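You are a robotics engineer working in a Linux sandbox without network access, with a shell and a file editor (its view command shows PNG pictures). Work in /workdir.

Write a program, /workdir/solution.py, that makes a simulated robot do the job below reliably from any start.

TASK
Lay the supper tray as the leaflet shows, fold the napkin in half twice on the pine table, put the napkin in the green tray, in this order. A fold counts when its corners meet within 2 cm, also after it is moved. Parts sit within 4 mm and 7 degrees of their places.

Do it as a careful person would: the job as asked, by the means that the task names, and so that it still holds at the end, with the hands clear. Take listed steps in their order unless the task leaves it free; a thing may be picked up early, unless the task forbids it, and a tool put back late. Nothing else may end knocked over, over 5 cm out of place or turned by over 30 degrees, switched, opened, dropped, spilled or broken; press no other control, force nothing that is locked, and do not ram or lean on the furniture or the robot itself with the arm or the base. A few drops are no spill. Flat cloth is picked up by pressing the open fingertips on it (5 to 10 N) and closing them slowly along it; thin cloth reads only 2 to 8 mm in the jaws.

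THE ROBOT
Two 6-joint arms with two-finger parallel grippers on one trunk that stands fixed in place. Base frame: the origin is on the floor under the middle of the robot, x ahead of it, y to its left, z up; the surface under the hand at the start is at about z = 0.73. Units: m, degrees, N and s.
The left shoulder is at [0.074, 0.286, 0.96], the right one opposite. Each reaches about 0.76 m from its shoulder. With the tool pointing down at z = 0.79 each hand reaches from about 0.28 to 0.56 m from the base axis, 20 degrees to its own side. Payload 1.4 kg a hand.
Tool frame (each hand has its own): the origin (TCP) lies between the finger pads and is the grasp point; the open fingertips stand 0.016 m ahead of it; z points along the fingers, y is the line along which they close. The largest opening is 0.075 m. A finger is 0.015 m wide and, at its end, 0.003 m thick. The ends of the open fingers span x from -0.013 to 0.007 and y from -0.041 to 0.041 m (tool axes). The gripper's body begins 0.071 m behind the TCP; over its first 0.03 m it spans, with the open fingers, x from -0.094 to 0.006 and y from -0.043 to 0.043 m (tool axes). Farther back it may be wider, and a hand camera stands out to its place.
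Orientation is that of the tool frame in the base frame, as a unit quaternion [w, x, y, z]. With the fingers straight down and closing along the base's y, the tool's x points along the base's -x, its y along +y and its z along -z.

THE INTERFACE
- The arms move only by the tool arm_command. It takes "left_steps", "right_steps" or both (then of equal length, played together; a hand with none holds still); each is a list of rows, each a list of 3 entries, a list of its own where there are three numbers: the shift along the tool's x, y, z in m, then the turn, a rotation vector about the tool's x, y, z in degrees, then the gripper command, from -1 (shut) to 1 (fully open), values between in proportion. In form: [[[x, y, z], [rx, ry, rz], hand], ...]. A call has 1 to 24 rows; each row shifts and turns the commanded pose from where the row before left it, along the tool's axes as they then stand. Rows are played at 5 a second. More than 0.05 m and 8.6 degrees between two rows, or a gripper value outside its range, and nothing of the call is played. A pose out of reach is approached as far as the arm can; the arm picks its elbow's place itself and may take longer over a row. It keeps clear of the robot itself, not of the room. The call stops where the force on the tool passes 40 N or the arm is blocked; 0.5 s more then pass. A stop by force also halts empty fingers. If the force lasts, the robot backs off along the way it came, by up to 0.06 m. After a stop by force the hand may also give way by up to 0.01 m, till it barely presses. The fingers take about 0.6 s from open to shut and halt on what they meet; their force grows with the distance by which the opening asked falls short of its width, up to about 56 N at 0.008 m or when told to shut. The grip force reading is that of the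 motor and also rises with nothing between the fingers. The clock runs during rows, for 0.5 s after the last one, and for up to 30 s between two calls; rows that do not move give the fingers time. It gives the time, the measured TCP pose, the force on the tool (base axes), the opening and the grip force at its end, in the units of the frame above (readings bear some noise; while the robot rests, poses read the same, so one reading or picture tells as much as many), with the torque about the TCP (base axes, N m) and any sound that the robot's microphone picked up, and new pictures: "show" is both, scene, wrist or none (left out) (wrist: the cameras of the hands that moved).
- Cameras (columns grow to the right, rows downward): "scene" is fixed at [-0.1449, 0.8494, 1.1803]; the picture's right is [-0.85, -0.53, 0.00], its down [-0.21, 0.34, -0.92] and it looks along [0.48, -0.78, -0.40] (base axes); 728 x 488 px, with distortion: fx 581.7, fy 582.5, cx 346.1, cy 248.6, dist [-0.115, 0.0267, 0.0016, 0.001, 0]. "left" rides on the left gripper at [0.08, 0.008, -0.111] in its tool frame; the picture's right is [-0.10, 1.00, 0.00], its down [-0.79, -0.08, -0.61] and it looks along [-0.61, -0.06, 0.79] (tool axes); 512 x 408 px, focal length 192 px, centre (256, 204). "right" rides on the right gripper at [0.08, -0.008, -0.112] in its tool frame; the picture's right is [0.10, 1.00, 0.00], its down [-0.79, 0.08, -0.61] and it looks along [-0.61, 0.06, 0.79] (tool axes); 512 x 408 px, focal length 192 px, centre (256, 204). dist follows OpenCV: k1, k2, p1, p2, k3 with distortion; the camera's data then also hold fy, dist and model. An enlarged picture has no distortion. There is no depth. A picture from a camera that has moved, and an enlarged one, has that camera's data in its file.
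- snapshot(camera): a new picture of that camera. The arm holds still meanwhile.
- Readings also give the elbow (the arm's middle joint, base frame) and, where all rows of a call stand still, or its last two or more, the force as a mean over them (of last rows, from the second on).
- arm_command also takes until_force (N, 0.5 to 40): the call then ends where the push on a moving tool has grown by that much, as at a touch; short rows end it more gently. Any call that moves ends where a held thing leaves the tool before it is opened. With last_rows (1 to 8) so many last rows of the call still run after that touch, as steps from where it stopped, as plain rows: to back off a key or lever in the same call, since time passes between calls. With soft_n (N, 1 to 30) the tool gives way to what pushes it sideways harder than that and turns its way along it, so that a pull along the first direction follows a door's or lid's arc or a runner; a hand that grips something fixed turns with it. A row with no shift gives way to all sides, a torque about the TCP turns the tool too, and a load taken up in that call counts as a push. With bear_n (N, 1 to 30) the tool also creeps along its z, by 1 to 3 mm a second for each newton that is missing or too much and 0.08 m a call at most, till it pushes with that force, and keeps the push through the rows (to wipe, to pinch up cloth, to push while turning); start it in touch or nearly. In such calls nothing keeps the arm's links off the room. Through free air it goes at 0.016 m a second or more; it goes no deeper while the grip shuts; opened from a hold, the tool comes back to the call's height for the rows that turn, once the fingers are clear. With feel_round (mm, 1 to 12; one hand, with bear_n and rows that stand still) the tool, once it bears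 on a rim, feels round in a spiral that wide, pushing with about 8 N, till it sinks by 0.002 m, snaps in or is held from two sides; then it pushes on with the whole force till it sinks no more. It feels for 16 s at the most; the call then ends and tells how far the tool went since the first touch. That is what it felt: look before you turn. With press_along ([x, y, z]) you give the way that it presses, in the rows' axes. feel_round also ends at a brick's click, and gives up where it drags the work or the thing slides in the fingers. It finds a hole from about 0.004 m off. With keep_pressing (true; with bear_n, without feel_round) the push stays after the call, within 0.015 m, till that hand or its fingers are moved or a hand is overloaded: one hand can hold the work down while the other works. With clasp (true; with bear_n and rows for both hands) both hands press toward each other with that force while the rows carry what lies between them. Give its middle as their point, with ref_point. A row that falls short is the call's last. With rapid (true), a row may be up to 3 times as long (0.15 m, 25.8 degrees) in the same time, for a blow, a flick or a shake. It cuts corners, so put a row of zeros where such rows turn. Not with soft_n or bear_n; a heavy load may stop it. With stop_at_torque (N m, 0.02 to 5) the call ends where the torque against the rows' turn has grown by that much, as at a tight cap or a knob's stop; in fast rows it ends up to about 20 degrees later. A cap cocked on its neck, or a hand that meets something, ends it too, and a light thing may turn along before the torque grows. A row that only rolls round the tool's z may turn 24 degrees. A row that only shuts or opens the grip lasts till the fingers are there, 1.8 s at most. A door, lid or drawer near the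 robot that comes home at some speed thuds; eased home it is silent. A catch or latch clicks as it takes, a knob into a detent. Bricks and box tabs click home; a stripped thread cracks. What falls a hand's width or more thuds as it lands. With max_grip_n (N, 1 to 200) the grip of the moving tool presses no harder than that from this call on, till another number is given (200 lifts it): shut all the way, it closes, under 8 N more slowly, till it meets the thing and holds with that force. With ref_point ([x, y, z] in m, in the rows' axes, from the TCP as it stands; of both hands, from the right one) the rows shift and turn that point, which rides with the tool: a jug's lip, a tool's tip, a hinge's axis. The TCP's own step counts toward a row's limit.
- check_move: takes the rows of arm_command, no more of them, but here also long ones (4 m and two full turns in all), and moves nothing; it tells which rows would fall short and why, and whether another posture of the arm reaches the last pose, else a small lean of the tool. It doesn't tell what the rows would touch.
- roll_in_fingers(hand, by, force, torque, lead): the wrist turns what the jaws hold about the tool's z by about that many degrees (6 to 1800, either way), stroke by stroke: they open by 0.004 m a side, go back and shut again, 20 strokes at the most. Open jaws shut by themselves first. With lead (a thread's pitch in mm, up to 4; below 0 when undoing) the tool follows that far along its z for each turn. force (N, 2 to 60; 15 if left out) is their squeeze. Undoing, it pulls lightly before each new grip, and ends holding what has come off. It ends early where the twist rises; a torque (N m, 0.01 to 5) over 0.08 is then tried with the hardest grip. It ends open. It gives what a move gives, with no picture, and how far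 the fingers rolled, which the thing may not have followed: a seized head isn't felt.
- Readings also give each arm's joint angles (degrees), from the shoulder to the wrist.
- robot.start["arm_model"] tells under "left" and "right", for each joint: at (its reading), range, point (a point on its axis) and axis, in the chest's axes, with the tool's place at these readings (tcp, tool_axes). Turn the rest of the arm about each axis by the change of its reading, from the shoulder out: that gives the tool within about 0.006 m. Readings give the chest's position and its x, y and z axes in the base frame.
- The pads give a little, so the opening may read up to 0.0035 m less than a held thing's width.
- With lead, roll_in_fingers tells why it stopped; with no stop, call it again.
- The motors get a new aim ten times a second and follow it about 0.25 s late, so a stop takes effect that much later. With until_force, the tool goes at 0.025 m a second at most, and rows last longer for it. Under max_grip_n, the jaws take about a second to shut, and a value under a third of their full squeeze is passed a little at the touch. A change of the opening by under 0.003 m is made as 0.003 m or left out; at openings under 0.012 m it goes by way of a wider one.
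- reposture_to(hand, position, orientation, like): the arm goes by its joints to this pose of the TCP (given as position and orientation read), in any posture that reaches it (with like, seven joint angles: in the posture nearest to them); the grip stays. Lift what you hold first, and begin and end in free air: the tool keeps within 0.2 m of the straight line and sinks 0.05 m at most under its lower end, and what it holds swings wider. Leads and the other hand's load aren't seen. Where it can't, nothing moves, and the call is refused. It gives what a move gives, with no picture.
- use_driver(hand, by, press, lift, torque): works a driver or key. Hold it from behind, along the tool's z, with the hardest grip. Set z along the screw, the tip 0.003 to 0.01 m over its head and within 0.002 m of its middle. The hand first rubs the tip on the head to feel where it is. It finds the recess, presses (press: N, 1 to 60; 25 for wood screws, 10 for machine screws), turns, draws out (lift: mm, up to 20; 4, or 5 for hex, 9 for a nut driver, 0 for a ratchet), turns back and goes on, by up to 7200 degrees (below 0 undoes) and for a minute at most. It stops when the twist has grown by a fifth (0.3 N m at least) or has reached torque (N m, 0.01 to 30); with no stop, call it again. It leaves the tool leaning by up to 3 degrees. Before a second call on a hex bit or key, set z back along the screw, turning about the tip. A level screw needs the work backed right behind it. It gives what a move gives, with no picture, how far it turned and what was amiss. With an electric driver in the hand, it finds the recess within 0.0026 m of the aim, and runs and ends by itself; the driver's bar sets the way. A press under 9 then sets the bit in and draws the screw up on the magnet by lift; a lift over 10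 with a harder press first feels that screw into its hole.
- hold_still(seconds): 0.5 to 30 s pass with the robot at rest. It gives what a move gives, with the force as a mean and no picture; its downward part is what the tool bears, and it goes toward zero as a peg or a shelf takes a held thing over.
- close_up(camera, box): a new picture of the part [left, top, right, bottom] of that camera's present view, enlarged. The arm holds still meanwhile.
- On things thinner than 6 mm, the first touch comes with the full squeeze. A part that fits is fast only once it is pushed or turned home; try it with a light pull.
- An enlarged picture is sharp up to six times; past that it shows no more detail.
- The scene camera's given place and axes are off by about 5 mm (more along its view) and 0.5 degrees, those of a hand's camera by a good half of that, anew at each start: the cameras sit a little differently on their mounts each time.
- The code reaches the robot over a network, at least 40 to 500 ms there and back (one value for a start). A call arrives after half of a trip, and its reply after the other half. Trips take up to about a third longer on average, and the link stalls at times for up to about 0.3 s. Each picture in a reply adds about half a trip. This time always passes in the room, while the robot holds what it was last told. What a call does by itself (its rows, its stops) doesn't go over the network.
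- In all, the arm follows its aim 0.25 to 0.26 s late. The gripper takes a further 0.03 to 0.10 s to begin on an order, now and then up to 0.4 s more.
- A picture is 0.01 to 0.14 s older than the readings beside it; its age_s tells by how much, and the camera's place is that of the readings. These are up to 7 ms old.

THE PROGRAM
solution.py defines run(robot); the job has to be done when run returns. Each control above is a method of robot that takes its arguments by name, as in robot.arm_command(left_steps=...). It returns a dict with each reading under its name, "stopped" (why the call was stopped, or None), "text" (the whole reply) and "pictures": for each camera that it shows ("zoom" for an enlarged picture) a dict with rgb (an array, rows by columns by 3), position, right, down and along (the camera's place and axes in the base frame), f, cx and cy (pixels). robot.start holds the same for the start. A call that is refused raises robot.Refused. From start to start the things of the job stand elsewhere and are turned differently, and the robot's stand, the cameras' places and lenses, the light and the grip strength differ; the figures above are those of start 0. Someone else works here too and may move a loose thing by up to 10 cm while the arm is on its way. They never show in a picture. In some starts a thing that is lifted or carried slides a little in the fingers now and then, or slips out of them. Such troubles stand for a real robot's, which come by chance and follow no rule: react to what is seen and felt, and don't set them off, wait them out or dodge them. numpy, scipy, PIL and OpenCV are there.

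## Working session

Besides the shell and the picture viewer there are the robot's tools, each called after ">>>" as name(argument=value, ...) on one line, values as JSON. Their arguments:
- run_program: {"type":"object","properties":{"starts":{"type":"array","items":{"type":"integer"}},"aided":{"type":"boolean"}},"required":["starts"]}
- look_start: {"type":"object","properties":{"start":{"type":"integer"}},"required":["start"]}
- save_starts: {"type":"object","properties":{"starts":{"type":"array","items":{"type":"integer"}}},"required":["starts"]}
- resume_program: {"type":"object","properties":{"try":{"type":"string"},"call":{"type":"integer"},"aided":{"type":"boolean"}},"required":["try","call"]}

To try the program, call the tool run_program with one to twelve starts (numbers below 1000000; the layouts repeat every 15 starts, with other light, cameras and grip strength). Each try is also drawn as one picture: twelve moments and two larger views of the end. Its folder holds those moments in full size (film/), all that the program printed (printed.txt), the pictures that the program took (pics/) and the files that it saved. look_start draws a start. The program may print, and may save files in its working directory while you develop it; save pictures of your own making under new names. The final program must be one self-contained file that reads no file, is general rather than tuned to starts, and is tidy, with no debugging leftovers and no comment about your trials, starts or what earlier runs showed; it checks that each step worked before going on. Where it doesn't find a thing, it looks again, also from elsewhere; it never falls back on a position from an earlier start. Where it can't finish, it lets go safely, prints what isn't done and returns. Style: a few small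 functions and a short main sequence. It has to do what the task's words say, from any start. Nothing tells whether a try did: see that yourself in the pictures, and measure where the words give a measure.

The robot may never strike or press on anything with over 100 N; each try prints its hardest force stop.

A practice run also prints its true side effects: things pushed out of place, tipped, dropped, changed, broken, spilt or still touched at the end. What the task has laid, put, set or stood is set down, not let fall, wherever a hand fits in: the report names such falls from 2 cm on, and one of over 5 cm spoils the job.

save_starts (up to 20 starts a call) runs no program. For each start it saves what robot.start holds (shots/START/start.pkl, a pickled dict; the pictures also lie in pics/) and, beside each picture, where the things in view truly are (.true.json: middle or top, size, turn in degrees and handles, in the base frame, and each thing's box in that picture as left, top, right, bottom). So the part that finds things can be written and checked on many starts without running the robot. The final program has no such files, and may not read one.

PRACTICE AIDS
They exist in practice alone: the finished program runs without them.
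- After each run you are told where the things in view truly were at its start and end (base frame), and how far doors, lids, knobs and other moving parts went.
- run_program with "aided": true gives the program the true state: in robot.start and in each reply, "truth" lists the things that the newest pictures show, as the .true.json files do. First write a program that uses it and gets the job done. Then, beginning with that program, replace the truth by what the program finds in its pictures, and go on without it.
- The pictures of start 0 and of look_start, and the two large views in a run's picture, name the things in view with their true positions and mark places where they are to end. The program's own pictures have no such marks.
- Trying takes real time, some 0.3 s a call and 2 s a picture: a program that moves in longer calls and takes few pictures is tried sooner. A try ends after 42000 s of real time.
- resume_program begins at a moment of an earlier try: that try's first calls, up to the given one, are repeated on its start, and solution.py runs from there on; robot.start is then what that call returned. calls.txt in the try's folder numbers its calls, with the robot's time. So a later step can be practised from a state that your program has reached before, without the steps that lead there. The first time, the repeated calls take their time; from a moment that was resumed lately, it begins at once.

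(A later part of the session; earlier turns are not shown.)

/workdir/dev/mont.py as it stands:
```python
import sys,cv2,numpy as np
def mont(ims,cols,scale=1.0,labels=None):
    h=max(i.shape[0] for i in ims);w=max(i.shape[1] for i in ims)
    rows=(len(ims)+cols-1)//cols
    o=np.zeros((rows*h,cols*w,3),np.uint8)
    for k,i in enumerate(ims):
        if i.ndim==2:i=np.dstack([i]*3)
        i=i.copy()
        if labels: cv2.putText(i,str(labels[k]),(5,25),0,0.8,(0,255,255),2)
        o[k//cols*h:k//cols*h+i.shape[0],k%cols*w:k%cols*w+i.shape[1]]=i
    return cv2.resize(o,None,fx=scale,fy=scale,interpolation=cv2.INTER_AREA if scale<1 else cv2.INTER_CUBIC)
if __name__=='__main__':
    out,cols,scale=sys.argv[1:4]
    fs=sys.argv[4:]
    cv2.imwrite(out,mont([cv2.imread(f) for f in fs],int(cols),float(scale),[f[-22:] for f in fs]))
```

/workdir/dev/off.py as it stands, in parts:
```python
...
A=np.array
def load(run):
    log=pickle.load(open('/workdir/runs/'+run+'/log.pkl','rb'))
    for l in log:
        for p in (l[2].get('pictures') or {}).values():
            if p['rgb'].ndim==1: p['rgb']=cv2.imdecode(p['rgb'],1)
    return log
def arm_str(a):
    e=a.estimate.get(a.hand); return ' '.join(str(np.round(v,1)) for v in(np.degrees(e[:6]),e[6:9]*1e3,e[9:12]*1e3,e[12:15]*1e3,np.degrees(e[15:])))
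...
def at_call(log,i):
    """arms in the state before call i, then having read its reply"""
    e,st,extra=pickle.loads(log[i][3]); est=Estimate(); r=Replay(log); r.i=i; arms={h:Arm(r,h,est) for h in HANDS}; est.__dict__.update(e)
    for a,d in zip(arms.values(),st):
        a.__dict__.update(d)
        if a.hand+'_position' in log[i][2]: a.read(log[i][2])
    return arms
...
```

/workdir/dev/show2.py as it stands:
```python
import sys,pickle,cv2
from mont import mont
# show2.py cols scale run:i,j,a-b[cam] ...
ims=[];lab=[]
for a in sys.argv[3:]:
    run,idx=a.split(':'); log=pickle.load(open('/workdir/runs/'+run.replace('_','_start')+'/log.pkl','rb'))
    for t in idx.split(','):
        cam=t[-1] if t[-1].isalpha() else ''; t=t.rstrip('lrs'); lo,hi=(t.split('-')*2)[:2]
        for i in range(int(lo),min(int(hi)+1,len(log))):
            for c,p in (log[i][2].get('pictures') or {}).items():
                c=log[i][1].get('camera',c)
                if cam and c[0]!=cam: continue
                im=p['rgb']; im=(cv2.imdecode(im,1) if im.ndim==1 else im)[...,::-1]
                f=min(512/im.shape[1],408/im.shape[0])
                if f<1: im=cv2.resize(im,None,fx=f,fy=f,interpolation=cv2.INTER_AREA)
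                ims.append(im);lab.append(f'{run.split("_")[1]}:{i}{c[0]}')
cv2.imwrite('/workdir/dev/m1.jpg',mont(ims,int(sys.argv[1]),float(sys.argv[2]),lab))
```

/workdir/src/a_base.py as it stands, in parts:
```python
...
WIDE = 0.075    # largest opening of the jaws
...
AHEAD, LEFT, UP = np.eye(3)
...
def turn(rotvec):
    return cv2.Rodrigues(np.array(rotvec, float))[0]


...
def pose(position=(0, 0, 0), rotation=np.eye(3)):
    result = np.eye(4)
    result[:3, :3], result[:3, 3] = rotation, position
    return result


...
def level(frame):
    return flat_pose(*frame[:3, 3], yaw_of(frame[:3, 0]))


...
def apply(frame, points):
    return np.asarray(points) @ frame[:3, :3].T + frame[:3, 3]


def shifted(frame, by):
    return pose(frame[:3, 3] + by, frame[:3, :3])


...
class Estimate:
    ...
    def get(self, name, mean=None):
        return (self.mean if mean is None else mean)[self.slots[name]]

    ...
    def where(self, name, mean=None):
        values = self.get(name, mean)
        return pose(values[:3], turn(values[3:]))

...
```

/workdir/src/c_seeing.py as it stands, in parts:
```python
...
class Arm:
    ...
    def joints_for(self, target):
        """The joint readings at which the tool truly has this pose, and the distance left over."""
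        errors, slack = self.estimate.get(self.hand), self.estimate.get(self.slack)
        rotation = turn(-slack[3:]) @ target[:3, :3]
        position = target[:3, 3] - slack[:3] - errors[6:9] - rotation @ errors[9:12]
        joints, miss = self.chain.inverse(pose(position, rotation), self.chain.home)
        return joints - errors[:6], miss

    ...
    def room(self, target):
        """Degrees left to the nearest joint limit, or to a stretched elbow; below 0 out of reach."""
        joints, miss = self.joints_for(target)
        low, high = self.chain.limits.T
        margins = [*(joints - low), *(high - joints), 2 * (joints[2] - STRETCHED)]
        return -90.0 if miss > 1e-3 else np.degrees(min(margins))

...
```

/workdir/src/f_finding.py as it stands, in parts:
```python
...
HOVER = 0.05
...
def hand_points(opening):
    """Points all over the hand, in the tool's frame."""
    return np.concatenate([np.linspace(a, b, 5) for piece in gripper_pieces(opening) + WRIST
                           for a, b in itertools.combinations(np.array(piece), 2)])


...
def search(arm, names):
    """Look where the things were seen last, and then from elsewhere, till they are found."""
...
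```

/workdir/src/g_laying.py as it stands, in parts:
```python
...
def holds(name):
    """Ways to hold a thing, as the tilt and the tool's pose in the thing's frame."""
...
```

```bash
cd /workdir; sed -n 110,281p src/c_seeing.py; grep -E 'spot first|fit . first|Failed:|stand' runs/030_start118/out.txt | cut -c1-140 | head -30
```

```text
    def camera(self, mean=None):
        return self.arm.tool(mean=mean) @ self.arm.camera_in_tool(mean)

    def pixels(self, points, camera=None):
        local = apply(np.linalg.inv(self.camera() if camera is None else camera), points)
        return self.f * local[..., :2] / np.maximum(local[..., 2:], 1e-3) + self.centre

    def on_plane(self, pixels, z):
        camera = self.camera()
        rays = np.c_[(pixels - self.centre) / self.f, np.ones(len(pixels))] @ camera[:3, :3].T
        return camera[:3, 3] + rays * (z - camera[2, 3]) / np.minimum(rays[:, 2:], -1e-3)

    def open_pixels(self):
        """1 where the hand's own gripper doesn't hide the room."""
        mask = np.ones(self.rgb.shape[:2], np.float32)
        for piece in gripper_pieces(self.arm.opening):
            outline = cv2.convexHull(np.int32(self.pixels(piece, self.arm.camera_in_tool()).round()))
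            cv2.fillConvexPoly(mask, outline, 0)
            cv2.polylines(mask, [outline], True, 0, int(self.f / 50))
        return mask

    def colours(self):
        """Masks of the colours that tell the things apart."""
        warm, tint = hues(self.rgb)
        lit = self.rgb.max(axis=2) > 35
        woody = lit & (np.abs(tint) < 0.13) & (warm > 0.25)
        wood = np.median(warm[woody]) if woody.mean() > 0.05 else PINE_WARMTH
        blue = lit & (warm < wood - 0.55) & (tint < -0.25)
        return {
            "red": lit & (tint > 0.25),
            "brown": (tint > 0.14) & (warm > 0.1),
            "green": lit & (tint < -0.16) & (warm > -0.04),
            "blue": blue,
            "cloth": lit & (warm < wood - 0.45) & (self.rgb[..., 2] > 1.18 * self.rgb[..., 0]),
            "navy": (warm < wood - 0.48) & ~ndimage.binary_dilation(blue, iterations=4),
            "wood": woody & (warm > wood - 0.14),
            "white": (np.abs(tint) < 0.1) & (warm > -0.1) & (warm < wood - 0.2) & (self.rgb[..., 1] > 70),
        }


def sample(image, pixels):
    pixels = np.float32(np.clip(pixels, -9999, 9999))
    return cv2.remap(np.float32(image), pixels[..., 0], pixels[..., 1], cv2.INTER_LINEAR)


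def find_edge(view, edge, camera, reach, clear):
    """Search across an edge for its step in colour: its points in view, their pixels, normals, success.

    The camera's pose is given in the frame of the thing.
    """
    points, directions, shown = edge.seen_from(camera)
    pixels, rows = view.pixels(points, camera), np.arange(len(points))
    along = unit(view.pixels(points + 1e-4 * directions, camera) - pixels)
    normals = along[:, ::-1] * [-1, 1]
    scale = view.f / np.linalg.norm(points - camera[:3, 3], axis=1)
    offsets = np.outer(np.maximum(reach * scale, 2.5), np.linspace(-1.25, 1.25, 51))
    lines = pixels[:, None] + offsets[..., None] * normals[:, None]
    profile = np.mean([sample(view.rgb, lines + aside * along[:, None]) for aside in (-1.5, 0, 1.5)], axis=0)
    spacing = np.median(offsets[:, 1] - offsets[:, 0])
    blur = max(1.0, 0.8 / spacing)
    drop = -ndimage.gaussian_filter1d(CONTRAST[edge.colour](*np.moveaxis(profile, -1, 0)), blur, order=1)
    drop *= 2.5 * blur / (profile.mean(axis=(1, 2))[:, None] + 20)
    best = 4 + np.argmax((drop * np.exp(-np.linspace(-1, 1, 51) ** 2))[:, 4:-4], axis=1)
    found = (drop[rows, best] > 0.04) & (best > 4) & (best < 46)
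    free = sample(clear, lines) > 0.99
    seen = free[:, 20:31].all(axis=1) & shown
    found &= free[rows, best - 4] & free[rows, best + 4]
    return [a[seen] for a in (points, lines[rows, best], normals / np.hypot(1, 0.0008 * scale)[:, None], found)]


def unhidden(view, name):
    """1 where neither the gripper nor a vessel hides this thing."""
    estimate, clear = view.arm.estimate, view.open_pixels()

    def distance(thing):
        return np.linalg.norm(estimate.get(thing)[:2] - view.camera()[:2, 3])

    for other in VESSELS.keys() & estimate.slots.keys() - {name}:
        outline = view.pixels(apply(estimate.where(other), BODIES[other]))
        if np.abs(outline).max() < 1e4 and (name not in VESSELS or distance(other) < distance(name) + 0.03):
            cv2.fillConvexPoly(clear, cv2.convexHull(np.int32(outline)), 0)
    return clear


def fit(view, name, reach=0.005, least=0.55, mean=None, edges=None):
    """Lay a thing's edges on the picture; if enough of them match, update its pose and the arm's errors."""
    estimate, clear = view.arm.estimate, unhidden(view, name)
    mean = estimate.mean if mean is None else mean

    def residuals(values):
        expected = view.pixels(apply(estimate.where(name, values), points[found]), view.camera(values))
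        return np.sum((expected - pixels[found]) * normals[found], axis=1)

    for width in [*np.geomspace(reach, 0.0015, 2 + int(reach / 0.004)), 0.0015]:
        camera = np.linalg.inv(estimate.where(name, mean)) @ view.camera(mean)
        parts = [find_edge(view, edge, camera, width, clear) for edge in edges or EDGES[name]]
        points, pixels, normals, found = map(np.concatenate, zip(*parts))
        if found.sum() < 12:
            return False
        mean, cov = estimate.solve(residuals, [view.arm.hand, view.arm.slack, name], mean, max(0.8, width / 0.003))
    matched = np.sum(np.abs(residuals(mean)) < 1.0)
    TRACE("fit", view, name, mean, points, pixels, found, matched, residuals(mean))  # DEV
    if matched < max(12, least * len(found)):
        return False
    estimate.mean, estimate.cov = mean, cov
    return True


def fit_fingers(view):
    """Correct the camera's place on the hand by where the ends of the open fingers show."""
    arm = view.arm
    ends = [(FINGER_END + [0, arm.opening / 2, 0]) * [1, side, 1] for side in (1, -1)]
    slopes = np.gradient(cv2.GaussianBlur(np.log(view.rgb + 10), (0, 0), view.f / 400), axis=(1, 0))
    shifts = np.array(list(itertools.product(np.linspace(-0.07, 0.07, 85) * view.f, repeat=2)))
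    seen = []
    for end in ends:
        corners = view.pixels(end, arm.camera_in_tool())
        outline = np.concatenate([np.linspace(a, b, count, endpoint=False)
                                  for a, b, count in zip(corners, corners[1:], (24, 4, 12, 12))])
        along, lines = unit(np.diff(outline, axis=0)), outline[:-1] + shifts[:, None]
        step = sample(slopes[0], lines) * along[:, 1:] - sample(slopes[1], lines) * along[:, :1]
        seen.append(corners[2] + shifts[np.sqrt(np.linalg.norm(step, axis=2)).sum(axis=1).argmax()])

    def residuals(mean):
        expected = view.pixels([end[2] for end in ends], arm.camera_in_tool(mean))
        return np.ravel(expected - seen) / (0.003 * view.f)

    arm.estimate.update(residuals, [arm.hand], 6)
    TRACE("fingers", np.round(residuals(arm.estimate.mean), 1))  # DEV


# The table seen from above, as a grid of cells.
CELL = 0.002
GRID = np.stack(np.meshgrid(np.arange(0.1, 0.9, CELL), np.arange(-0.7, 0.6, CELL), indexing="ij"), axis=-1)


def from_above(view, z=TABLE):
    """The colour masks laid on the level plane at z; under "seen", where the view reaches."""
    pixels = view.pixels(np.dstack([GRID, np.full(GRID.shape[:2], z)]))
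    seen = sample(view.open_pixels(), pixels) > 0.99
    masks = {name: seen & (sample(mask, pixels) > 0.5) for name, mask in view.colours().items()}
    return {"seen": seen, "rgb": sample(view.rgb, pixels), **masks}


def stencil(outlines, yaw, margin):
    """Grid masks of some convex outlines turned by yaw, and of a band round them."""
    size = int((np.linalg.norm(np.concatenate(outlines), axis=1).max() + margin) / CELL) + 2
    inside = np.zeros((2 * size + 1, 2 * size + 1), np.uint8)
    for outline in outlines:
        cells = outline[:, :2] @ flat_pose(0, 0, 0, yaw)[:2, :2].T / CELL + size
        cv2.fillConvexPoly(inside, np.int32(cells[:, ::-1].round()), 1)
    distance = cv2.distanceTransform(1 - inside, cv2.DIST_L2, 3) * CELL
    return np.float32(inside), np.float32((distance > 0.4 * margin) & (distance < margin))


def best_match(mask, around, seen, outlines, yaws=(0,), margin=0.02):
    """Where the outlines are filled by one mask and surrounded by the other: (score, x, y, yaw)."""
    def share(image, kernel):
        total, visible = (cv2.filter2D(np.float32(a), -1, kernel, borderType=cv2.BORDER_CONSTANT)
                          for a in (image & seen, seen))
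        return total / np.maximum(visible, 0.6 * kernel.sum())

    matches = []
    for yaw in yaws:
        inside, band = stencil(outlines, yaw, margin)
        score = share(mask, inside) * share(around, band)
        score = cv2.GaussianBlur(score, (0, 0), 2)
        cell = np.unravel_index(score.argmax(), score.shape)
        matches.append((score[cell], *GRID[cell], yaw))
    return max(matches)


   stand [ 0.498  0.244  0.09  24.   ]
   spot first chopstick [ 0.63   0.226  0.084 24.   ]
   fit r first chopstick 88 81 68 0.05 arm [-0.1  0.2 -0.5] [ 0.  -0.1  0. ] at [0.2282 0.081  0.7475] [ 0.8  0.  24.1]
   fit r first chopstick 88 52 39 0.11 arm [-0.  0.  0.] [-0.  0.  0.] at [0.2273 0.0832 0.747 ] [-0.  -0.  23.9]
   fit r first chopstick 88 81 68 0.05 arm [-0.   0.1 -0.5] [ 0.  -0.1  0. ] at [0.2282 0.081  0.7475] [ 0.8  0.  24.1]
   fit r first chopstick 88 45 28 0.19 arm [-0.1  0.1  0.1] [-0.  0.  0.] at [0.2327 0.0705 0.7469] [-0.1 -0.  24. ]
   spot first chopstick [ 0.623  0.228  0.084 24.   ]
   fit r first chopstick 88 70 69 0.08 arm [-0.  0.  0.] [-0. -0.  0.] at [0.2297 0.0826 0.747 ] [ 0.1 -0.  23.8]
   fit r first chopstick 88 70 69 0.08 arm [-0.  0.  0.] [-0.  0.  0.] at [0.2297 0.0826 0.747 ] [ 0.  -0.  23.8]
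   fit r first chopstick 88 41 39 0.07 arm [-0. -0.  0.] [-0.  0.  0.] at [0.2323 0.0766 0.747 ] [ 0.1 -0.  23.8]
   fit r first chopstick 47 39 29 0.52 arm [-0.3  0.3  0.3] [0. 0. 0.] at [0.2546 0.0204 0.7468] [-0.2 -0.  22.3]
   spot first chopstick [ 0.613  0.226  0.084 24.   ]
   fit r first chopstick 88 77 64 0.13 arm [-0.1  0.1 -0.6] [ 0.  -0.1  0. ] at [0.2286 0.0815 0.7476] [ 0.8  0.  24.1]
   fit r first chopstick 88 56 43 0.08 arm [-0.  -0.   0.2] [-0.  0. -0.] at [0.2273 0.0843 0.7468] [-0.2 -0.  23.9]
   fit r first chopstick 88 48 35 0.08 arm [ 0. -0.  0.] [-0.  0.  0.] at [0.2301 0.078  0.747 ] [ 0. -0. 24.]
   fit r first chopstick 88 51 38 0.1 arm [-0.   0.   0.1] [-0.  0.  0.] at [0.2237 0.0926 0.7469] [ 0. -0. 24.]
   spot first chopstick [  0.329   0.704  -0.376 -12.   ]
   fit r first chopstick 68 53 53 0.31 arm [-0.1 -0.   0.2] [-0. -0.  0.] at [ 0.7187 -0.2585  0.7529] [ -0.1   0.  -12.2]
   fit r first chopstick 67 41 40 0.45 arm [-0.1  0.   0.2] [-0. -0.  0.] at [ 0.7189 -0.254   0.7529] [  0.1   0.  -10.5]
   fit r first chopstick 73 26 25 0.48 arm [-0.1  0.1  0.2] [-0. -0.  0.] at [ 0.7143 -0.2775  0.7529] [  0.    0.  -11.6]
   fit r first chopstick 66 35 32 0.27 arm [-0.   0.   0.1] [-0. -0.  0.] at [ 0.7213 -0.2463  0.7529] [  0.1   0.  -11.5]
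   spot first chopstick [ 0.605  0.226  0.082 24.   ]
   fit r first chopstick 88 60 55 0.05 arm [ 0.1 -0.2  0.2] [0. 0. 0.] at [0.2251 0.0819 0.7468] [-0.5 -0.  23.8]
   fit r first chopstick 88 41 36 0.08 arm [ 0. -0.  0.] [ 0.  0. -0.] at [0.2223 0.0877 0.747 ] [ 0. -0. 24.]
   fit r first chopstick 88 42 32 0.49 arm [ 0. -0.  0.] [-0.  0. -0.] at [0.2277 0.0807 0.747 ] [ 0.  -0.  25.4]
   fit r first chopstick 88 40 40 0.08 arm [ 0. -0.  0.] [ 0.  0. -0.] at [0.2194 0.0944 0.747 ] [-0. -0. 24.]
   spot first chopstick [ 0.571  0.19  -0.36   4.   ]
<run_path>.Failed: the first chopstick was not found
```

```bash
cd /workdir; awk '/^#/{c=$1} /chopstick/{print c, $0}' runs/030_start106/out.txt | grep -v ' fit ' | cut -c1-150 | head -50; grep -E 'fall short' runs/030_start132/out.txt | cut -d' ' -f2- | cut -c1-110 | sed 's/[0-9.]\+/N/g' | sort | uniq -c | sort -rn | head
```

```text
#119    spot first chopstick [  0.666   0.224   0.054 -16.   ]
#120    off first chopstick [ -0.5 336.6  -5.8] 0.3
#144    plan first chopstick 2.7 tilt 0 spins 15 15
#155    ERR first chopstick est-true [-1.7  0.9  0.1] true-place [  0. 335.  -6.] tilt 0.0 0 yaw -16.1 74.0
#161    ERR first chopstick est-true [-1.3 -2.6 -5.2] true-place [ 3.  5. 29.] tilt 0.7 17 yaw -0.5 90.0
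#165    ERR first chopstick est-true [-1.3 -1.2 -6.8] true-place [ 1.  1. 21.] tilt 0.4 16 yaw -0.0 90.0
#170    ERR first chopstick est-true [-4.3 -3.2  7.2] true-place [4. 3. 7.] tilt 0.4 16 yaw -0.0 91.0
#174    off first chopstick [ 3.   1.5 -0. ] 0.0
#175    plan first chopstick 1.98 tilt 0 spins 0 0
#186    ERR first chopstick est-true [ 0.4 -0.8  0.2] true-place [2. 3. 0.] tilt 0.1 0 yaw 0.5 90.0
#192    ERR first chopstick est-true [ 0.9 -0.5  2. ] true-place [ 2.  2. 25.] tilt 0.7 0 yaw 0.4 90.0
#196    ERR first chopstick est-true [ 1.  -0.7  2.4] true-place [-4.  0. 12.] tilt 0.7 1 yaw 0.0 90.0
#201    ERR first chopstick est-true [-3.  -0.7 14.4] true-place [0. 0. 0.] tilt 0.7 0 yaw 0.0 90.0
#205    off first chopstick [ 0.1 -0.2  0.1] 0.1
#208    spot second chopstick [  0.66   0.26   0.04 -16.  ]
#209    off second chopstick [ 23.3 326.3  -5.8] 0.2
#213    plan second chopstick 1.93 tilt 0 spins 0 5
#223    ERR second chopstick est-true [-0.2  1.1  0.9] true-place [ 23.2 325.   -6. ] tilt 0.0 0 yaw -16.0 74.0
#230    ERR second chopstick est-true [ 1.5 -0.8 -1.2] true-place [ 2.2  4.  28. ] tilt 0.5 5 yaw -0.2 90.0
#234    ERR second chopstick est-true [ 0.4 -0.6 -1.2] true-place [-0.8  1.  16. ] tilt 0.2 5 yaw 0.2 90.0
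#239    ERR second chopstick est-true [ 0.4 -0.6 13.8] true-place [-0.8  1.   1. ] tilt 0.2 6 yaw 0.2 90.0
#243    off second chopstick [-0.9 -0.1  0. ] 0.0
#250    off first chopstick [-3.2 -1.9  0.1] 0.0
#251    off second chopstick [-1.7 -1.2  0.1] 0.0
#251    off first chopstick [-3.2 -1.9  0.1] 0.0
#295    plan first chopstick 2.75 tilt 10 spins 15 15
#305    ERR first chopstick est-true [-0.5  0.5  0.3] true-place [-3.  0.  0.] tilt 0.0 0 yaw 0.4 90.0
#311    ERR first chopstick est-true [ 0.8  0.5 -0.2] true-place [ 0.  0. 25.] tilt 0.1 9 yaw 0.1 90.0
#315    ERR first chopstick est-true [ 1.  -0.3 -0.2] true-place [-2.  0. 15.] tilt 0.2 9 yaw -0.1 90.0
#320    ERR first chopstick est-true [ 1.  -0.3 14.8] true-place [-2.  0.  0.] tilt 0.2 9 yaw -0.1 90.0
#324    off first chopstick [-2.9  9.2  0. ] 0.0
#325    plan first chopstick 2.03 tilt 0 spins 0 0
#336    ERR first chopstick est-true [ 0.6 27.6  0.2] true-place [-4.  0.  0.] tilt 0.0 0 yaw 0.4 90.0
#342    ERR first chopstick est-true [ 0.4 28.2  0.3] true-place [ -2. -27.  25.] tilt 0.1 0 yaw -0.5 90.0
#346    ERR first chopstick est-true [-12.1  -1.4  16.1] true-place [15.  1.  0.] tilt 0.3 0 yaw 0.1 90.0
#351    ERR first chopstick est-true [-12.1  -1.4  16.1] true-place [15.  1.  0.] tilt 0.3 0 yaw 0.1 90.0
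#355    off first chopstick [0.9 5.7 0. ] 0.0
#356    plan first chopstick 1.99 tilt 0 spins 0 0
#367    ERR first chopstick est-true [-14.3  11.8   0.1] true-place [15.  0.  0.] tilt 0.0 0 yaw 0.4 90.0
#373    ERR first chopstick est-true [-16.3   1.8  24.9] true-place [15.  0.  0.] tilt 0.1 0 yaw 0.3 90.0
#377    ERR first chopstick est-true [-14.6  -0.4  15.2] true-place [15.  0.  0.] tilt 0.1 0 yaw -0.1 90.0
#382    ERR first chopstick est-true [-14.6  -0.4  15.2] true-place [15.  0.  0.] tilt 0.1 0 yaw -0.1 90.0
#386    off first chopstick [-0.5  4.9  0. ] 0.0
#387    plan first chopstick 2.0 tilt 0 spins 0 0
#398    ERR first chopstick est-true [-15.5   3.    0.1] true-place [15.  0.  0.] tilt 0.0 0 yaw 0.0 90.0
#404    ERR first chopstick est-true [-17.3   1.4  25.2] true-place [15.  0.  0.] tilt 0.1 0 yaw -0.1 90.0
#408    ERR first chopstick est-true [-13.8  -0.5  14.9] true-place [15.  0.  0.] tilt 0.1 0 yaw -0.2 90.0
#413    ERR first chopstick est-true [-13.8  -0.5  14.9] true-place [15.  0.  0.] tilt 0.1 0 yaw -0.2 90.0
#417    off first chopstick [ 0.  -4.3  0. ] 0.0
#417    plan first chopstick 1.98 tilt 0 spins 0 0
    227 right hand would fall short: row N, N (row N: the arm would meet the robot's body; short by N m and N d
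    102 right hand would fall short: row N, N (row N: the arm would meet the robot's body; short by N m and N de
     11 right hand would fall short: row N, N (row N: the arm would meet the robot's body; short by N m and N deg
      1 right hand would fall short: row N (row N: the arm would meet the robot's body; short by N m and N degree
      1 right hand would fall short: row N (row N: the arm would meet the robot's body; short by N m and N degre
```

```bash
cd /workdir/dev; awk '/^#/{c=$1} /fit . first/{print c}' ../runs/030_start118/out.txt | uniq | tr '\n' ' '; echo;  awk '/^#/{c=$1} /fit . (first|second)/{print c, $3, $5,$6,$7}' ../runs/030_start106/out.txt | sed -n 1,48p | tr '\n' '|'; echo; awk '/^#/{c=$1} /fit . (first|second)/{print c, $3, $5,$6,$7}' ../runs/030_start108/out.txt | tr '\n' '|'
```

```text
#117 #121 #125 #129 #133 
#120 first 88 88 88|#150 first 58 58 58|#152 first 62 62 62|#161 first 50 50 50|#165 first 50 50 50|#174 first 59 59 59|#181 first 61 61 61|#183 first 60 60 60|#192 first 49 49 49|#196 first 49 49 49|#205 first 58 58 58|#209 second 88 88 88|#218 second 88 88 88|#220 second 88 88 88|#230 second 49 49 49|#234 second 49 49 49|#243 second 56 56 56|#250 first 47 47 47|#251 second 51 51 51|#300 first 76 76 75|#302 first 64 64 63|#311 first 22 22 22|#315 first 22 22 22|#324 first 53 43 43|#331 first 36 36 35|#333 first 35 33 31|#342 first 22 20 20|#346 first 22 20 20|#355 first 35 33 33|#362 first 38 32 32|#364 first 32 27 27|#373 first 22 18 18|#377 first 22 18 18|#386 first 38 34 34|#393 first 45 32 32|#393 first 44 33 33|#393 first 41 33 33|#395 first 35 29 29|#404 first 22 18 18|#408 first 22 18 18|#417 first 39 31 31|#417 first 43 32 32|#417 first 40 32 32|#423 first 37 31 31|#425 first 35 31 31|#434 first 22 18 18|#438 first 22 18 18|#447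 first 35 27 27|
#116 first 88 82 70|#116 first 72 53 50|#116 first 43 35 27|#116 first 84 54 41|#120 first 88 88 84|#144 first 77 77 76|#146 first 75 75 73|#155 first 49 49 49|#159 first 49 49 49|#168 first 59 59 59|#176 first 72 72 72|#178 first 70 70 70|#187 first 49 49 49|#191 first 49 49 49|#200 first 71 71 71|#204 second 88 88 68|#204 second 88 88 68|#204 second 88 50 47|#204 second 53 46 43|#213 second 88 42 41|#213 second 88 44 44|#213 second 57 40 39|#213 second 88 49 49|#218 second 41 41 40|#227 second 88 35 27|#227 second 88 35 33|#232 second 88 88 82|#241 second 88 88 86|#243 second 88 88 86|#253 second 49 49 49|#257 second 49 49 49|#266 second 61 61 61|#273 first 47 47 47|#274 second 51 51 51|
```

```bash
cd /workdir/dev; python3 show2.py 5 0.7 030_118:117,121,125,133 030_108:116,204,213,227 030_106:161,250,311,324,331,355,393
```

```text
(no output)
```

View /workdir/dev/m1.jpg

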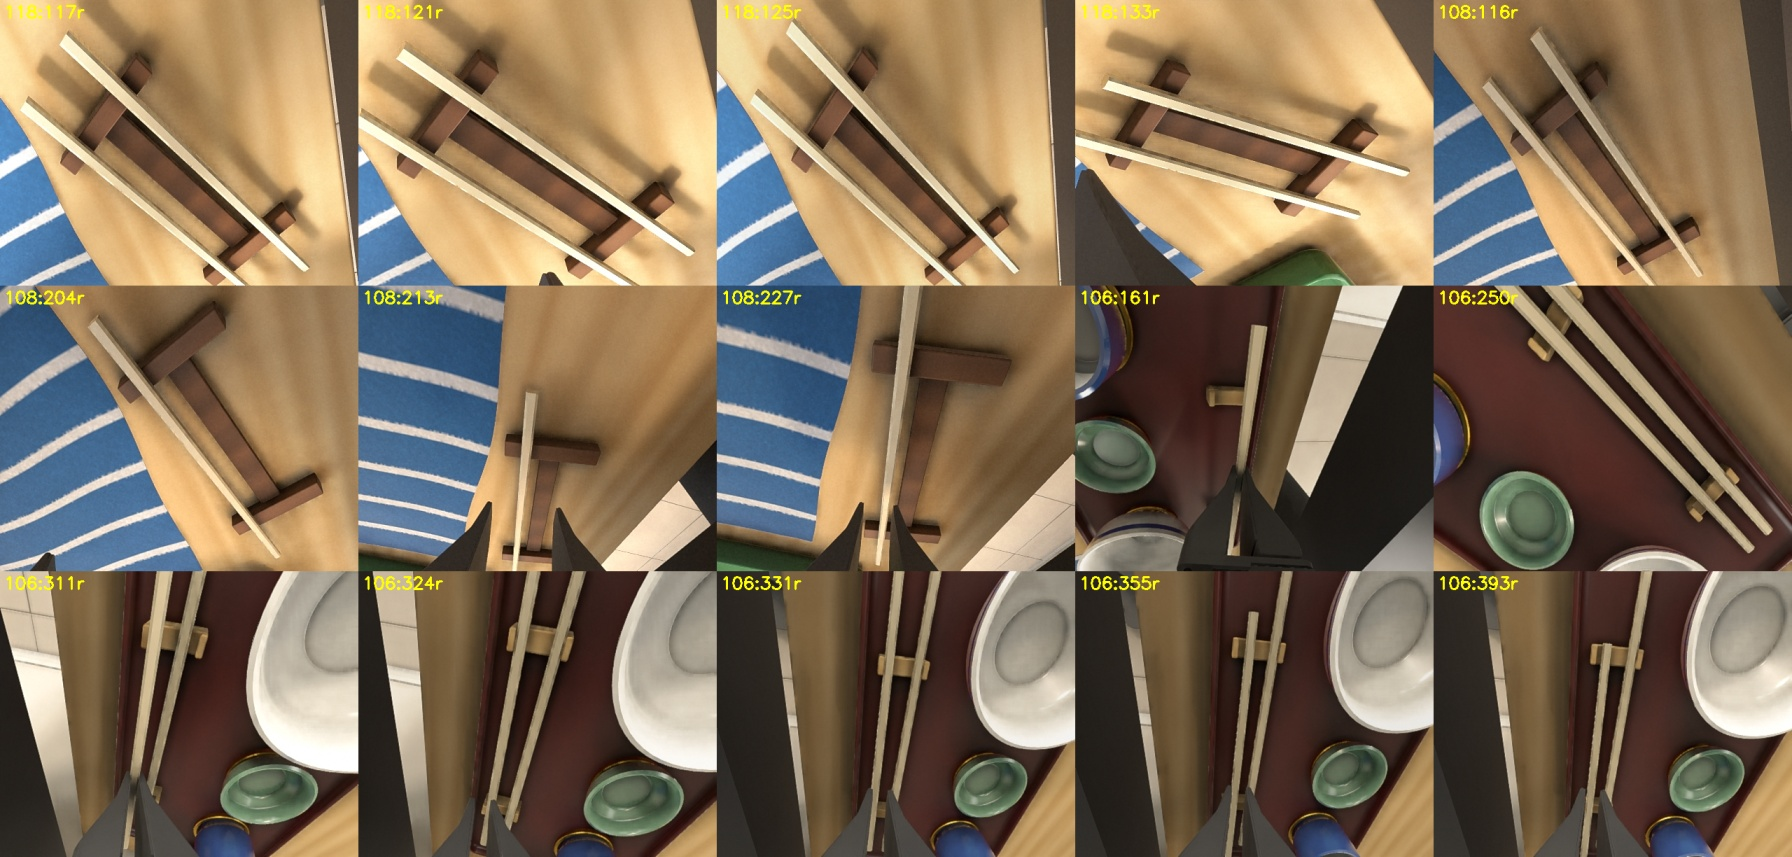

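```bash
cd /workdir/dev
grep -H FINAL ../runs/030_start*/out.txt | grep chopstick | sed 's/.*start//; s/out.txt:FINAL *ERR//; s/chopstick//' | cut -c1-120
cat > t31.py <<'E'
from off import *
VERB[0]=False
D=[]
for run in sorted(glob.glob('/workdir/runs/030_start*'))+sorted(glob.glob('/workdir/runs/029_start*')):
    log=pickle.load(open(run+'/log.pkl','rb'))
    for i,l in enumerate(log):
        if l[0]!='check_move' or 'right_steps' not in l[1]: continue
        e,st,_=pickle.loads(l[3]); P=st[1]['aim']; txt=l[2]['text']
        import re
        m=re.search(r'fall short: row ([\d, ]+)',txt); bad=[int(x) for x in re.findall(r'\d+',m[1])] if m else []
        if m and 'body' not in txt: continue
        for k,(s,r,o) in enumerate(l[1]['right_steps']):
            P=P@pose(s,turn(np.radians(r)))
            if P[0,3]<.3: D.append((P,(k+1) in bad,(o+1)/2*WIDE,txt))
            if (k+1) in bad: break
pickle.dump(D,open('body.pkl','wb'))
print(len(D)); print(next(d[3] for d in D if d[1])[:400])
X=[]
for P,b,o,t in D:
    p=apply(P,hand_points(0.018)); j=p[:,0].argmin(); X.append((p[j,0],b,*P[:3,3]))
X=A(X)
for lo in np.arange(.11,.21,.005):
    s=(X[:,0]>=lo)&(X[:,0]<lo+.005); print(round(lo,3),int(s.sum()),int(X[s,1].sum()),end=' | ')
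E
python3 t31.py
```

```text
106/ first  est-true [-14.1  16.   -0. ] true-place [15.  0.  0.] tilt 0.0 0 yaw -0.0 90.0
106/ second  est-true [-3.9 -1.2  0.2] true-place [2.2 0.  0. ] tilt 0.0 0 yaw 0.3 90.0
107/ first  est-true [ 0.1 -1.4  0.1] true-place [-3.  0.  0.] tilt 0.0 0 yaw 0.3 90.0
107/ second  est-true [ 0.3 -0.9  0.1] true-place [-1.8 -1.   0. ] tilt 0.0 0 yaw 0.1 90.0
108/ first  est-true [ 0.5 -1.1  0.2] true-place [-3.  1.  0.] tilt 0.0 0 yaw -0.2 90.0
108/ second  est-true [-0.1 -1.1  0.2] true-place [-0.8  0.   0. ] tilt 0.0 0 yaw -0.2 90.0
110/ first  est-true [ 1.2 -1.3  0.1] true-place [-1.  0.  0.] tilt 0.1 0 yaw -0.5 90.0
110/ second  est-true [-4.4 -0.5  0.2] true-place [2.2 0.  0. ] tilt 0.0 0 yaw -0.3 90.0
112/ first  est-true [ 0.4 -1.3  0.2] true-place [-3.  3.  0.] tilt 0.0 0 yaw 0.3 90.0
112/ second  est-true [ 0.9 -2.   0.2] true-place [-2.8  3.   0. ] tilt 0.0 0 yaw -0.1 90.0
114/ first  est-true [ 0.4 -1.6  0.1] true-place [-3.  1.  0.] tilt 0.0 0 yaw 0.3 90.0
114/ second  est-true [ 0.2 -1.5  0.1] true-place [0.2 0.  0. ] tilt 0.0 0 yaw -0.4 90.0
118/ first  est-true [-0.7  2.1 -0. ] true-place [  4. 368.  -6.] tilt 0.0 0 yaw 24.1 114.0
119/ first  est-true [ 0.4 -1.3  0.2] true-place [-3.  2.  0.] tilt 0.0 0 yaw -0.1 90.0
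119/ second  est-true [-0.1 -0.6  0.1] true-place [ 0.2 -1.   0. ] tilt 0.0 0 yaw -0.2 90.0
124/ first  est-true [ 1.3 -0.3  0.2] true-place [-2.  1.  0.] tilt 0.0 45 yaw -0.8 90.0
124/ second  est-true [ 0.4 -1.4  0.2] true-place [-0.8  1.   0. ] tilt 0.0 0 yaw -0.3 89.0
132/ first  est-true [ 0.8 -0.3  0.3] true-place [-17. 292.  -6.] tilt 0.3 0 yaw 10.8 101.0
2511
right hand would fall short: row 1, 2 (row 1: the arm would meet the robot's body; short by 0.019 m and 3.0 degrees; no clear posture reaches the last pose from here; it does with the tool turned by [-8.0, 13.0, 0.0] degrees about the base axes)
0.11 0 0 | 0.115 0 0 | 0.12 6 6 | 0.125 18 18 | 0.13 51 41 | 0.135 34 33 | 0.14 43 39 | 0.145 42 42 | 0.15 75 73 | 0.155 603 86 | 0.16 154 84 | 0.165 138 83 | 0.17 131 59 | 0.175 168 91 | 0.18 597 484 | 0.185 91 2 | 0.19 46 0 | 0.195 47 0 | 0.2 47 0 | 0.205 54 0 | 
```

```bash
cd /workdir/dev; cat > t32.py <<'E'
from off import *
import re
from scipy.optimize import least_squares
D=pickle.load(open('body.pkl','rb')); seen=set(); R=[]
for P,b,o,t in D:
    yaw,roll,ti=Rotation.from_matrix(P[:3,:3]).as_euler('ZXY',degrees=True); ti=(180-ti+180)%360-180
    key=(*np.round(P[:3,3]/.004),round(yaw/2),round(roll/2),round(ti/2))
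    if key in seen: continue
    seen.add(key); s=float(re.search(r'short by ([\d.]+)',t)[1]) if b else 0
    R.append((*P[:3,3],yaw,ti,roll,o,b,s,P))
print(len(R))
for r in sorted(R,key=lambda r:(round(r[1],1),round(r[3]/10),r[5])):
    if 60<r[3]<125 and abs(r[4])<7 and r[0]<.262: print(np.round(r[:3],3),*np.round(r[3:6]).astype(int),int(r[6]*1e3),'BAD %d'%(r[8]*1e3) if r[7] else 'ok')
E
python3 t32.py | head -70
```

```text
844
[ 0.212 -0.401  0.767] 87 1 -3 18 BAD 89
[ 0.213 -0.401  0.766] 87 1 2 18 BAD 75
[ 0.213 -0.401  0.766] 87 1 2 18 BAD 73
[ 0.213 -0.4    0.765] 87 0 7 18 BAD 44
[ 0.213 -0.401  0.766] 86 0 8 18 BAD 39
[ 0.214 -0.4    0.764] 86 0 12 18 BAD 13
[ 0.214 -0.401  0.765] 86 0 13 18 BAD 6
[ 0.256 -0.278  0.867] 64 -1 4 9 ok
[ 0.257 -0.278  0.868] 64 2 5 9 ok
[ 0.215 -0.301  0.789] 92 0 0 5 ok
[ 0.215 -0.302  0.789] 92 0 0 5 ok
[ 0.214 -0.304  0.789] 92 0 0 5 ok
[ 0.224 -0.299  0.815] 92 0 1 18 ok
[ 0.227 -0.299  0.764] 92 0 1 18 BAD 51
[ 0.208 -0.301  0.814] 92 0 1 9 ok
[ 0.211 -0.301  0.837] 92 0 1 9 ok
[ 0.211 -0.301  0.764] 92 0 1 9 ok
[ 0.212 -0.299  0.816] 92 0 1 18 BAD 35
[ 0.209 -0.301  0.814] 91 1 1 9 BAD 15
[ 0.212 -0.299  0.814] 91 1 1 9 BAD 11
[ 0.227 -0.299  0.764] 91 1 1 18 BAD 46
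[ 0.225 -0.299  0.814] 91 1 1 18 ok
[ 0.212 -0.298  0.814] 91 1 1 18 BAD 33
[ 0.212 -0.284  0.814] 91 1 1 9 BAD 12
[ 0.207 -0.291  0.814] 91 1 1 9 BAD 7
[ 0.213 -0.299  0.764] 91 1 1 9 ok
[ 0.217 -0.298  0.837] 91 1 1 9 ok
[ 0.216 -0.298  0.764] 91 1 1 9 ok
[ 0.214 -0.298  0.814] 91 1 1 9 ok
[ 0.217 -0.299  0.79 ] 92 0 1 5 ok
[ 0.214 -0.301  0.837] 92 1 1 9 ok
[ 0.214 -0.299  0.836] 91 1 2 9 ok
[ 0.228 -0.301  0.79 ] 91 0 6 5 ok
[ 0.209 -0.301  0.814] 91 1 6 9 BAD 9
[ 0.212 -0.299  0.814] 91 1 6 9 BAD 4
[ 0.228 -0.299  0.765] 91 1 6 18 ok
[ 0.225 -0.299  0.815] 91 1 6 18 ok
[ 0.213 -0.298  0.814] 91 1 6 18 BAD 14
[ 0.227 -0.301  0.837] 91 0 6 9 ok
[ 0.213 -0.302  0.838] 92 3 8 9 ok
[ 0.217 -0.299  0.837] 92 0 9 9 ok
[ 0.213 -0.301  0.764] 91 1 11 9 BAD 49
[ 0.21  -0.301  0.814] 91 1 11 9 ok
[ 0.216 -0.299  0.764] 91 1 11 9 BAD 39
[ 0.213 -0.299  0.814] 91 1 11 9 ok
[ 0.216 -0.298  0.765] 91 1 11 18 BAD 37
[ 0.213 -0.298  0.814] 91 1 11 18 ok
[ 0.217 -0.299  0.838] 92 0 16 9 ok
[ 0.213 -0.301  0.764] 91 1 16 9 ok
[ 0.21  -0.301  0.814] 91 1 16 9 ok
[ 0.217 -0.298  0.765] 91 1 16 18 ok
[ 0.214 -0.298  0.814] 91 1 16 18 ok
[ 0.218 -0.298  0.791] 91 1 16 5 ok
[ 0.259 -0.185  0.84 ] 64 -1 -13 19 ok
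[ 0.259 -0.187  0.839] 62 -1 -12 19 ok
[ 0.259 -0.19   0.837] 62 -1 -12 19 ok
[ 0.259 -0.184  0.817] 64 -1 -12 6 ok
[ 0.259 -0.186  0.841] 64 -1 -12 30 ok
[ 0.261 -0.187  0.791] 64 -1 -12 30 ok
[ 0.259 -0.186  0.814] 62 -1 -11 6 ok
[ 0.256 -0.189  0.84 ] 62 -1 -11 30 ok
[ 0.258 -0.189  0.79 ] 62 -1 -11 30 ok
[ 0.257 -0.188  0.812] 62 -1 -10 6 ok
[ 0.256 -0.188  0.839] 61 -1 -10 30 ok
[ 0.259 -0.189  0.789] 61 -1 -10 30 ok
[ 0.235 -0.152  0.883] 73 3 -1 9 ok
[ 0.217 -0.23   0.908] 66 1 14 75 ok
[ 0.217 -0.23   0.888] 66 1 14 75 ok
[ 0.215 -0.23   0.909] 66 1 14 75 ok
```

```bash
cd /workdir/dev; python3 t32.py | awk -F'[][]' '{split($2,a," "); if (a[2]>-0.14) print}' | awk 'NR%2==0' | head -40; cat > t33.py <<'E'
from off import *
D=pickle.load(open('body.pkl','rb')); n=0
for P,b,o,t in D:
    if b and ('0.051 m' in t or '0.089 m' in t) and n<3: print(P[:3,3],t[:330]); n+=1
E
python3 t33.py
```

```text
[ 0.241 -0.132  0.909] 66 1 15 75 ok
[ 0.246 -0.113  0.909] 66 1 15 75 ok
[ 0.226 -0.128  0.885] 66 1 15 75 ok
[ 0.226 -0.128  0.886] 66 1 15 75 ok
[ 0.252 -0.093  0.909] 66 1 15 75 ok
[ 0.226 -0.128  0.866] 66 1 15 75 ok
[ 0.231 -0.109  0.886] 66 1 15 75 ok
[ 0.226 -0.128  0.886] 66 1 15 75 ok
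[ 0.211 -0.124  0.842] 66 1 15 75 ok
[ 0.252 -0.094  0.889] 66 1 15 75 ok
[ 0.257 -0.074  0.889] 66 1 15 75 ok
[ 0.231 -0.109  0.866] 66 1 15 75 ok
[ 0.236 -0.089  0.866] 66 1 15 75 ok
[ 0.257 -0.075  0.889] 66 1 15 75 ok
[ 0.211 -0.124  0.843] 66 1 15 75 ok
[ 0.231 -0.109  0.866] 66 1 15 75 ok
[ 0.216 -0.104  0.842] 66 1 15 75 ok
[ 0.257 -0.075  0.889] 66 1 15 75 ok
[ 0.262 -0.055  0.889] 66 1 15 75 ok
[ 0.237 -0.09   0.866] 66 1 15 75 ok
[ 0.242 -0.07   0.866] 66 1 15 75 ok
[ 0.221 -0.085  0.842] 66 1 15 75 ok
[ 0.216 -0.104  0.843] 66 1 15 75 ok
[ 0.242 -0.07   0.866] 66 1 15 75 ok
[ 0.247 -0.05   0.866] 66 1 15 75 ok
[ 0.242 -0.07   0.866] 66 1 15 75 ok
[ 0.242 -0.07   0.866] 66 1 15 75 ok
[ 0.227 -0.066  0.843] 66 1 15 75 ok
[ 0.222 -0.085  0.843] 66 1 15 75 ok
[ 0.248 -0.051  0.866] 66 1 15 75 ok
[ 0.247 -0.051  0.867] 66 1 15 75 ok
[ 0.227 -0.066  0.843] 66 1 15 75 ok
[ 0.242 -0.131  0.888] 66 -1 16 75 ok
[ 0.246 -0.111  0.888] 66 -1 17 75 ok
[ 0.226 -0.127  0.864] 66 -1 17 75 ok
[ 0.251 -0.092  0.888] 66 -1 17 75 ok
[ 0.231 -0.107  0.865] 66 -1 17 75 ok
[ 0.211 -0.123  0.841] 66 -1 17 75 ok
[ 0.256 -0.072  0.888] 66 -1 17 75 ok
[ 0.236 -0.088  0.865] 66 -1 17 75 ok
[0.2127 0.0344 0.7589] right hand would fall short: row 2 (row 2: the arm would meet the robot's body; short by 0.051 m and 0.0 degrees; no clear posture reaches the last pose from here; it does with the tool turned by [-14.0, 4.0, 3.0] degrees about the base axes)
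[ 0.2123 -0.299   0.7653] right hand would fall short: row 2 (row 2: the arm would meet the robot's body; short by 0.051 m and 2.0 degrees; no clear posture reaches the last pose from here; it does with the tool turned by [-1.0, 15.0, -2.0] degrees about the base axes)
[0.2337 0.0729 0.7599] right hand would fall short: row 2 (row 2: the arm would meet the robot's body; short by 0.051 m and 0.0 degrees; no clear posture reaches the last pose from here; it does with the tool turned by [-3.0, 15.0, 0.0] degrees about the base axes)
```

```bash
cd /workdir/dev; cat > t34.py <<'E'
from off import *
import re
log=pickle.load(open('/workdir/runs/030_start132/log.pkl','rb')); seen=set()
for i,l in enumerate(log):
    if l[0]!='check_move' or len(l[1].get('right_steps',[]))!=2 or l[1]['right_steps'][0][2]>-.5: continue
    P=pickle.loads(l[3])[1][1]['aim']
    for s,r,o in l[1]['right_steps']: P=P@pose(s,turn(np.radians(r)))
    yaw,roll,ti=Rotation.from_matrix(P[:3,:3]).as_euler('ZXY',degrees=True); ti=(180-ti+180)%360-180
    key=(round(P[1,3],1),round(yaw/20),round(roll/5),round(ti/10))
    if key in seen: continue
    seen.add(key); m=re.search(r'row (\d): .*?short by ([\d.]+)',l[2]['text']); t=re.search(r'turned by (\[.*?\])',l[2]['text'])
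    print(i,np.round(P[:3,3],3),round(yaw),round(ti),round(roll),(m[1],m[2],t and t[1]) if m else 'ok')
arms=at_call(load('030_start132'),i); r=arms['right']; e=r.estimate
print(e.get('first chopstick'),e.get('tray'),arm_str(r))
for roll in range(0,45,5):
    T=level(e.where('first chopstick'))@pose(rotation=turn(np.radians(roll)*LEFT))@holds('first chopstick')[0][1]
    print(roll,round(r.room(T)),round(r.room(shifted(T,HOVER*UP))),np.degrees(r.joints_for(T)[0]).round())
print(np.degrees(r.chain.limits).T)
E
python3 t34.py
```

```text
123 [ 0.191 -0.099  0.759] 98 3 0 ('1', '0.041', None)
124 [ 0.192 -0.099  0.759] 98 3 5 ('1', '0.038', None)
125 [ 0.19  -0.099  0.756] 97 -7 0 ('1', '0.044', None)
126 [ 0.193 -0.099  0.758] 98 3 10 ('1', '0.034', None)
127 [ 0.19  -0.098  0.756] 98 -7 5 ('1', '0.04', None)
128 [ 0.194 -0.1    0.758] 98 2 15 ('1', '0.03', '[-4.0, 30.0, 1.0]')
129 [ 0.191 -0.098  0.756] 98 -7 10 ('1', '0.037', None)
130 [ 0.195 -0.1    0.758] 98 2 20 ('1', '0.029', '[-4.0, 30.0, 1.0]')
131 [ 0.192 -0.098  0.756] 98 -8 15 ('1', '0.033', '[-5.0, 29.0, -4.0]')
132 [ 0.195 -0.1    0.757] 98 2 25 ('1', '0.028', '[-2.0, 15.0, 0.0]')
133 [ 0.193 -0.099  0.756] 98 -8 19 ('1', '0.032', '[-5.0, 29.0, -4.0]')
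134 [ 0.192 -0.101  0.761] 98 13 0 ('1', '0.04', None)
135 [ 0.203 -0.107  0.763] -82 -22 -9 ('1', '0.014', '[-1.0, 14.0, 6.0]')
136 [ 0.196 -0.1    0.756] 98 2 29 ('1', '0.027', '[-2.0, 15.0, 0.0]')
137 [ 0.204 -0.107  0.762] -82 -22 -14 ('1', '0.012', '[-1.0, 14.0, 5.0]')
138 [ 0.194 -0.099  0.755] 98 -8 24 ('1', '0.031', '[-6.0, 29.0, -4.0]')
139 [ 0.202 -0.107  0.764] -82 -22 -4 ('1', '0.019', '[-2.0, 14.0, 6.0]')
140 [ 0.204 -0.107  0.76 ] -82 -22 -19 ('1', '0.012', None)
141 [ 0.193 -0.101  0.76 ] 98 13 5 ('1', '0.036', None)
142 [ 0.205 -0.107  0.759] -82 -22 -24 ('1', '0.011', None)
143 [ 0.201 -0.107  0.765] -82 -23 1 ('1', '0.023', '[-4.0, 27.0, 12.0]')
144 [ 0.197 -0.1    0.756] 98 2 34 ('1', '0.025', '[-10.0, 9.0, 6.0]')
145 [ 0.195 -0.099  0.755] 98 -8 29 ('1', '0.029', '[-3.0, 15.0, -2.0]')
146 [ 0.206 -0.107  0.758] -82 -21 -29 ('1', '0.009', None)
147 [ 0.194 -0.101  0.76 ] 98 13 10 ('1', '0.032', None)
148 [ 0.206 -0.107  0.757] -82 -21 -34 ('1', '0.007', None)
149 [ 0.205 -0.104  0.758] -82 -11 -29 ('1', '0.01', None)
150 [ 0.205 -0.104  0.756] -82 -11 -34 ('1', '0.008', None)
151 [ 0.195 -0.101  0.76 ] 98 12 15 ('1', '0.028', '[-3.0, 29.0, 6.0]')
152 [ 0.206 -0.104  0.755] -82 -11 -39 ('1', '0.006', None)
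153 [ 0.197 -0.1    0.755] 98 1 39 ('1', '0.023', None)
154 [ 0.204 -0.104  0.759] -82 -12 -24 ('1', '0.012', None)
155 [ 0.206 -0.107  0.755] -82 -21 -39 ('1', '0.004', None)
156 [ 0.195 -0.099  0.754] 98 -8 34 ('1', '0.028', '[-3.0, 15.0, -2.0]')
157 [ 0.205 -0.102  0.754] -82 -1 -39 ('1', '0.009', None)
158 [ 0.196 -0.101  0.759] 98 12 20 ('1', '0.027', '[-2.0, 29.0, 6.0]')
159 [ 0.204 -0.102  0.756] -82 -1 -34 ('1', '0.01', None)
160 [ 0.204 -0.104  0.76 ] -82 -12 -19 ('1', '0.013', '[-1.0, 15.0, 3.0]')
161 [ 0.197 -0.101  0.758] 98 12 25 ('1', '0.026', '[-1.0, 15.0, 3.0]')
162 [ 0.196 -0.099  0.754] 98 -8 39 ('1', '0.026', '[-3.0, 14.0, -2.0]')
163 [ 0.198 -0.102  0.758] 98 12 30 ('1', '0.025', '[-10.0, 9.0, 7.0]')
164 [ 0.193 -0.103  0.762] 98 23 0 ('1', '0.037', None)
165 [ 0.194 -0.103  0.762] 98 23 5 ('1', '0.033', None)
166 [ 0.204 -0.102  0.757] -82 -2 -29 ('1', '0.012', None)
167 [ 0.198 -0.102  0.757] 98 12 35 ('1', '0.023', None)
168 [ 0.195 -0.103  0.761] 98 23 10 ('1', '0.03', None)
169 [ 0.203 -0.104  0.761] -82 -12 -14 ('1', '0.013', '[-1.0, 15.0, 3.0]')
170 [ 0.196 -0.103  0.761] 99 22 15 ('1', '0.025', '[-1.0, 28.0, 11.0]')
171 [ 0.199 -0.102  0.756] 98 11 39 ('1', '0.021', None)
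172 [ 0.203 -0.1    0.753] -82 9 -38 ('1', '0.01', None)
173 [ 0.197 -0.103  0.76 ] 99 22 20 ('1', '0.024', '[0.0, 14.0, 5.0]')
174 [ 0.198 -0.103  0.76 ] 99 22 25 ('1', '0.024', '[-9.0, 9.0, 8.0]')
175 [ 0.199 -0.103  0.759] 99 22 30 ('1', '0.022', None)
176 [ 0.2   -0.104  0.758] 99 22 35 ('1', '0.021', None)
177 [ 0.2   -0.104  0.757] 98 21 40 ('1', '0.018', None)
178 [ 0.203 -0.101  0.758] -82 -2 -24 ('1', '0.013', None)
179 [ 0.203 -0.1    0.754] -82 9 -33 ('1', '0.012', None)
[ 0.2041 -0.0906  0.7474  0.0071 -0.      0.1807] [ 0.2804 -0.3829  0.73    0.      0.     -0.0077] [ 0.4  0.1 -0.2  2.5  1.8 -2.4] [ 8.6  3.5 -7.4] [ 0.4 -0.7 -7.1] [ 0.6 -3.8  0.7] [-0.1 -0.4  0. ]
0 39 43 [ 60.  22. 136.  20.  88. -37.]
5 43 46 [ 58.  24. 132.  25.  84. -40.]
10 47 47 [ 56.  27. 128.  29.  81. -42.]
15 51 43 [ 54.  30. 124.  34.  78. -45.]
20 49 38 [ 52.  33. 120.  39.  75. -47.]
25 44 34 [ 50.  37. 116.  44.  72. -50.]
30 38 29 [ 49.  41. 111.  50.  70. -53.]
35 33 24 [ 47.  45. 107.  55.  68. -56.]
40 27 19 [ 46.  49. 102.  61.  66. -58.]
[[-148.  -88.    2.  -88.    2. -118.]
 [ 173.  118.  175.   88.  178.  118.]]
```

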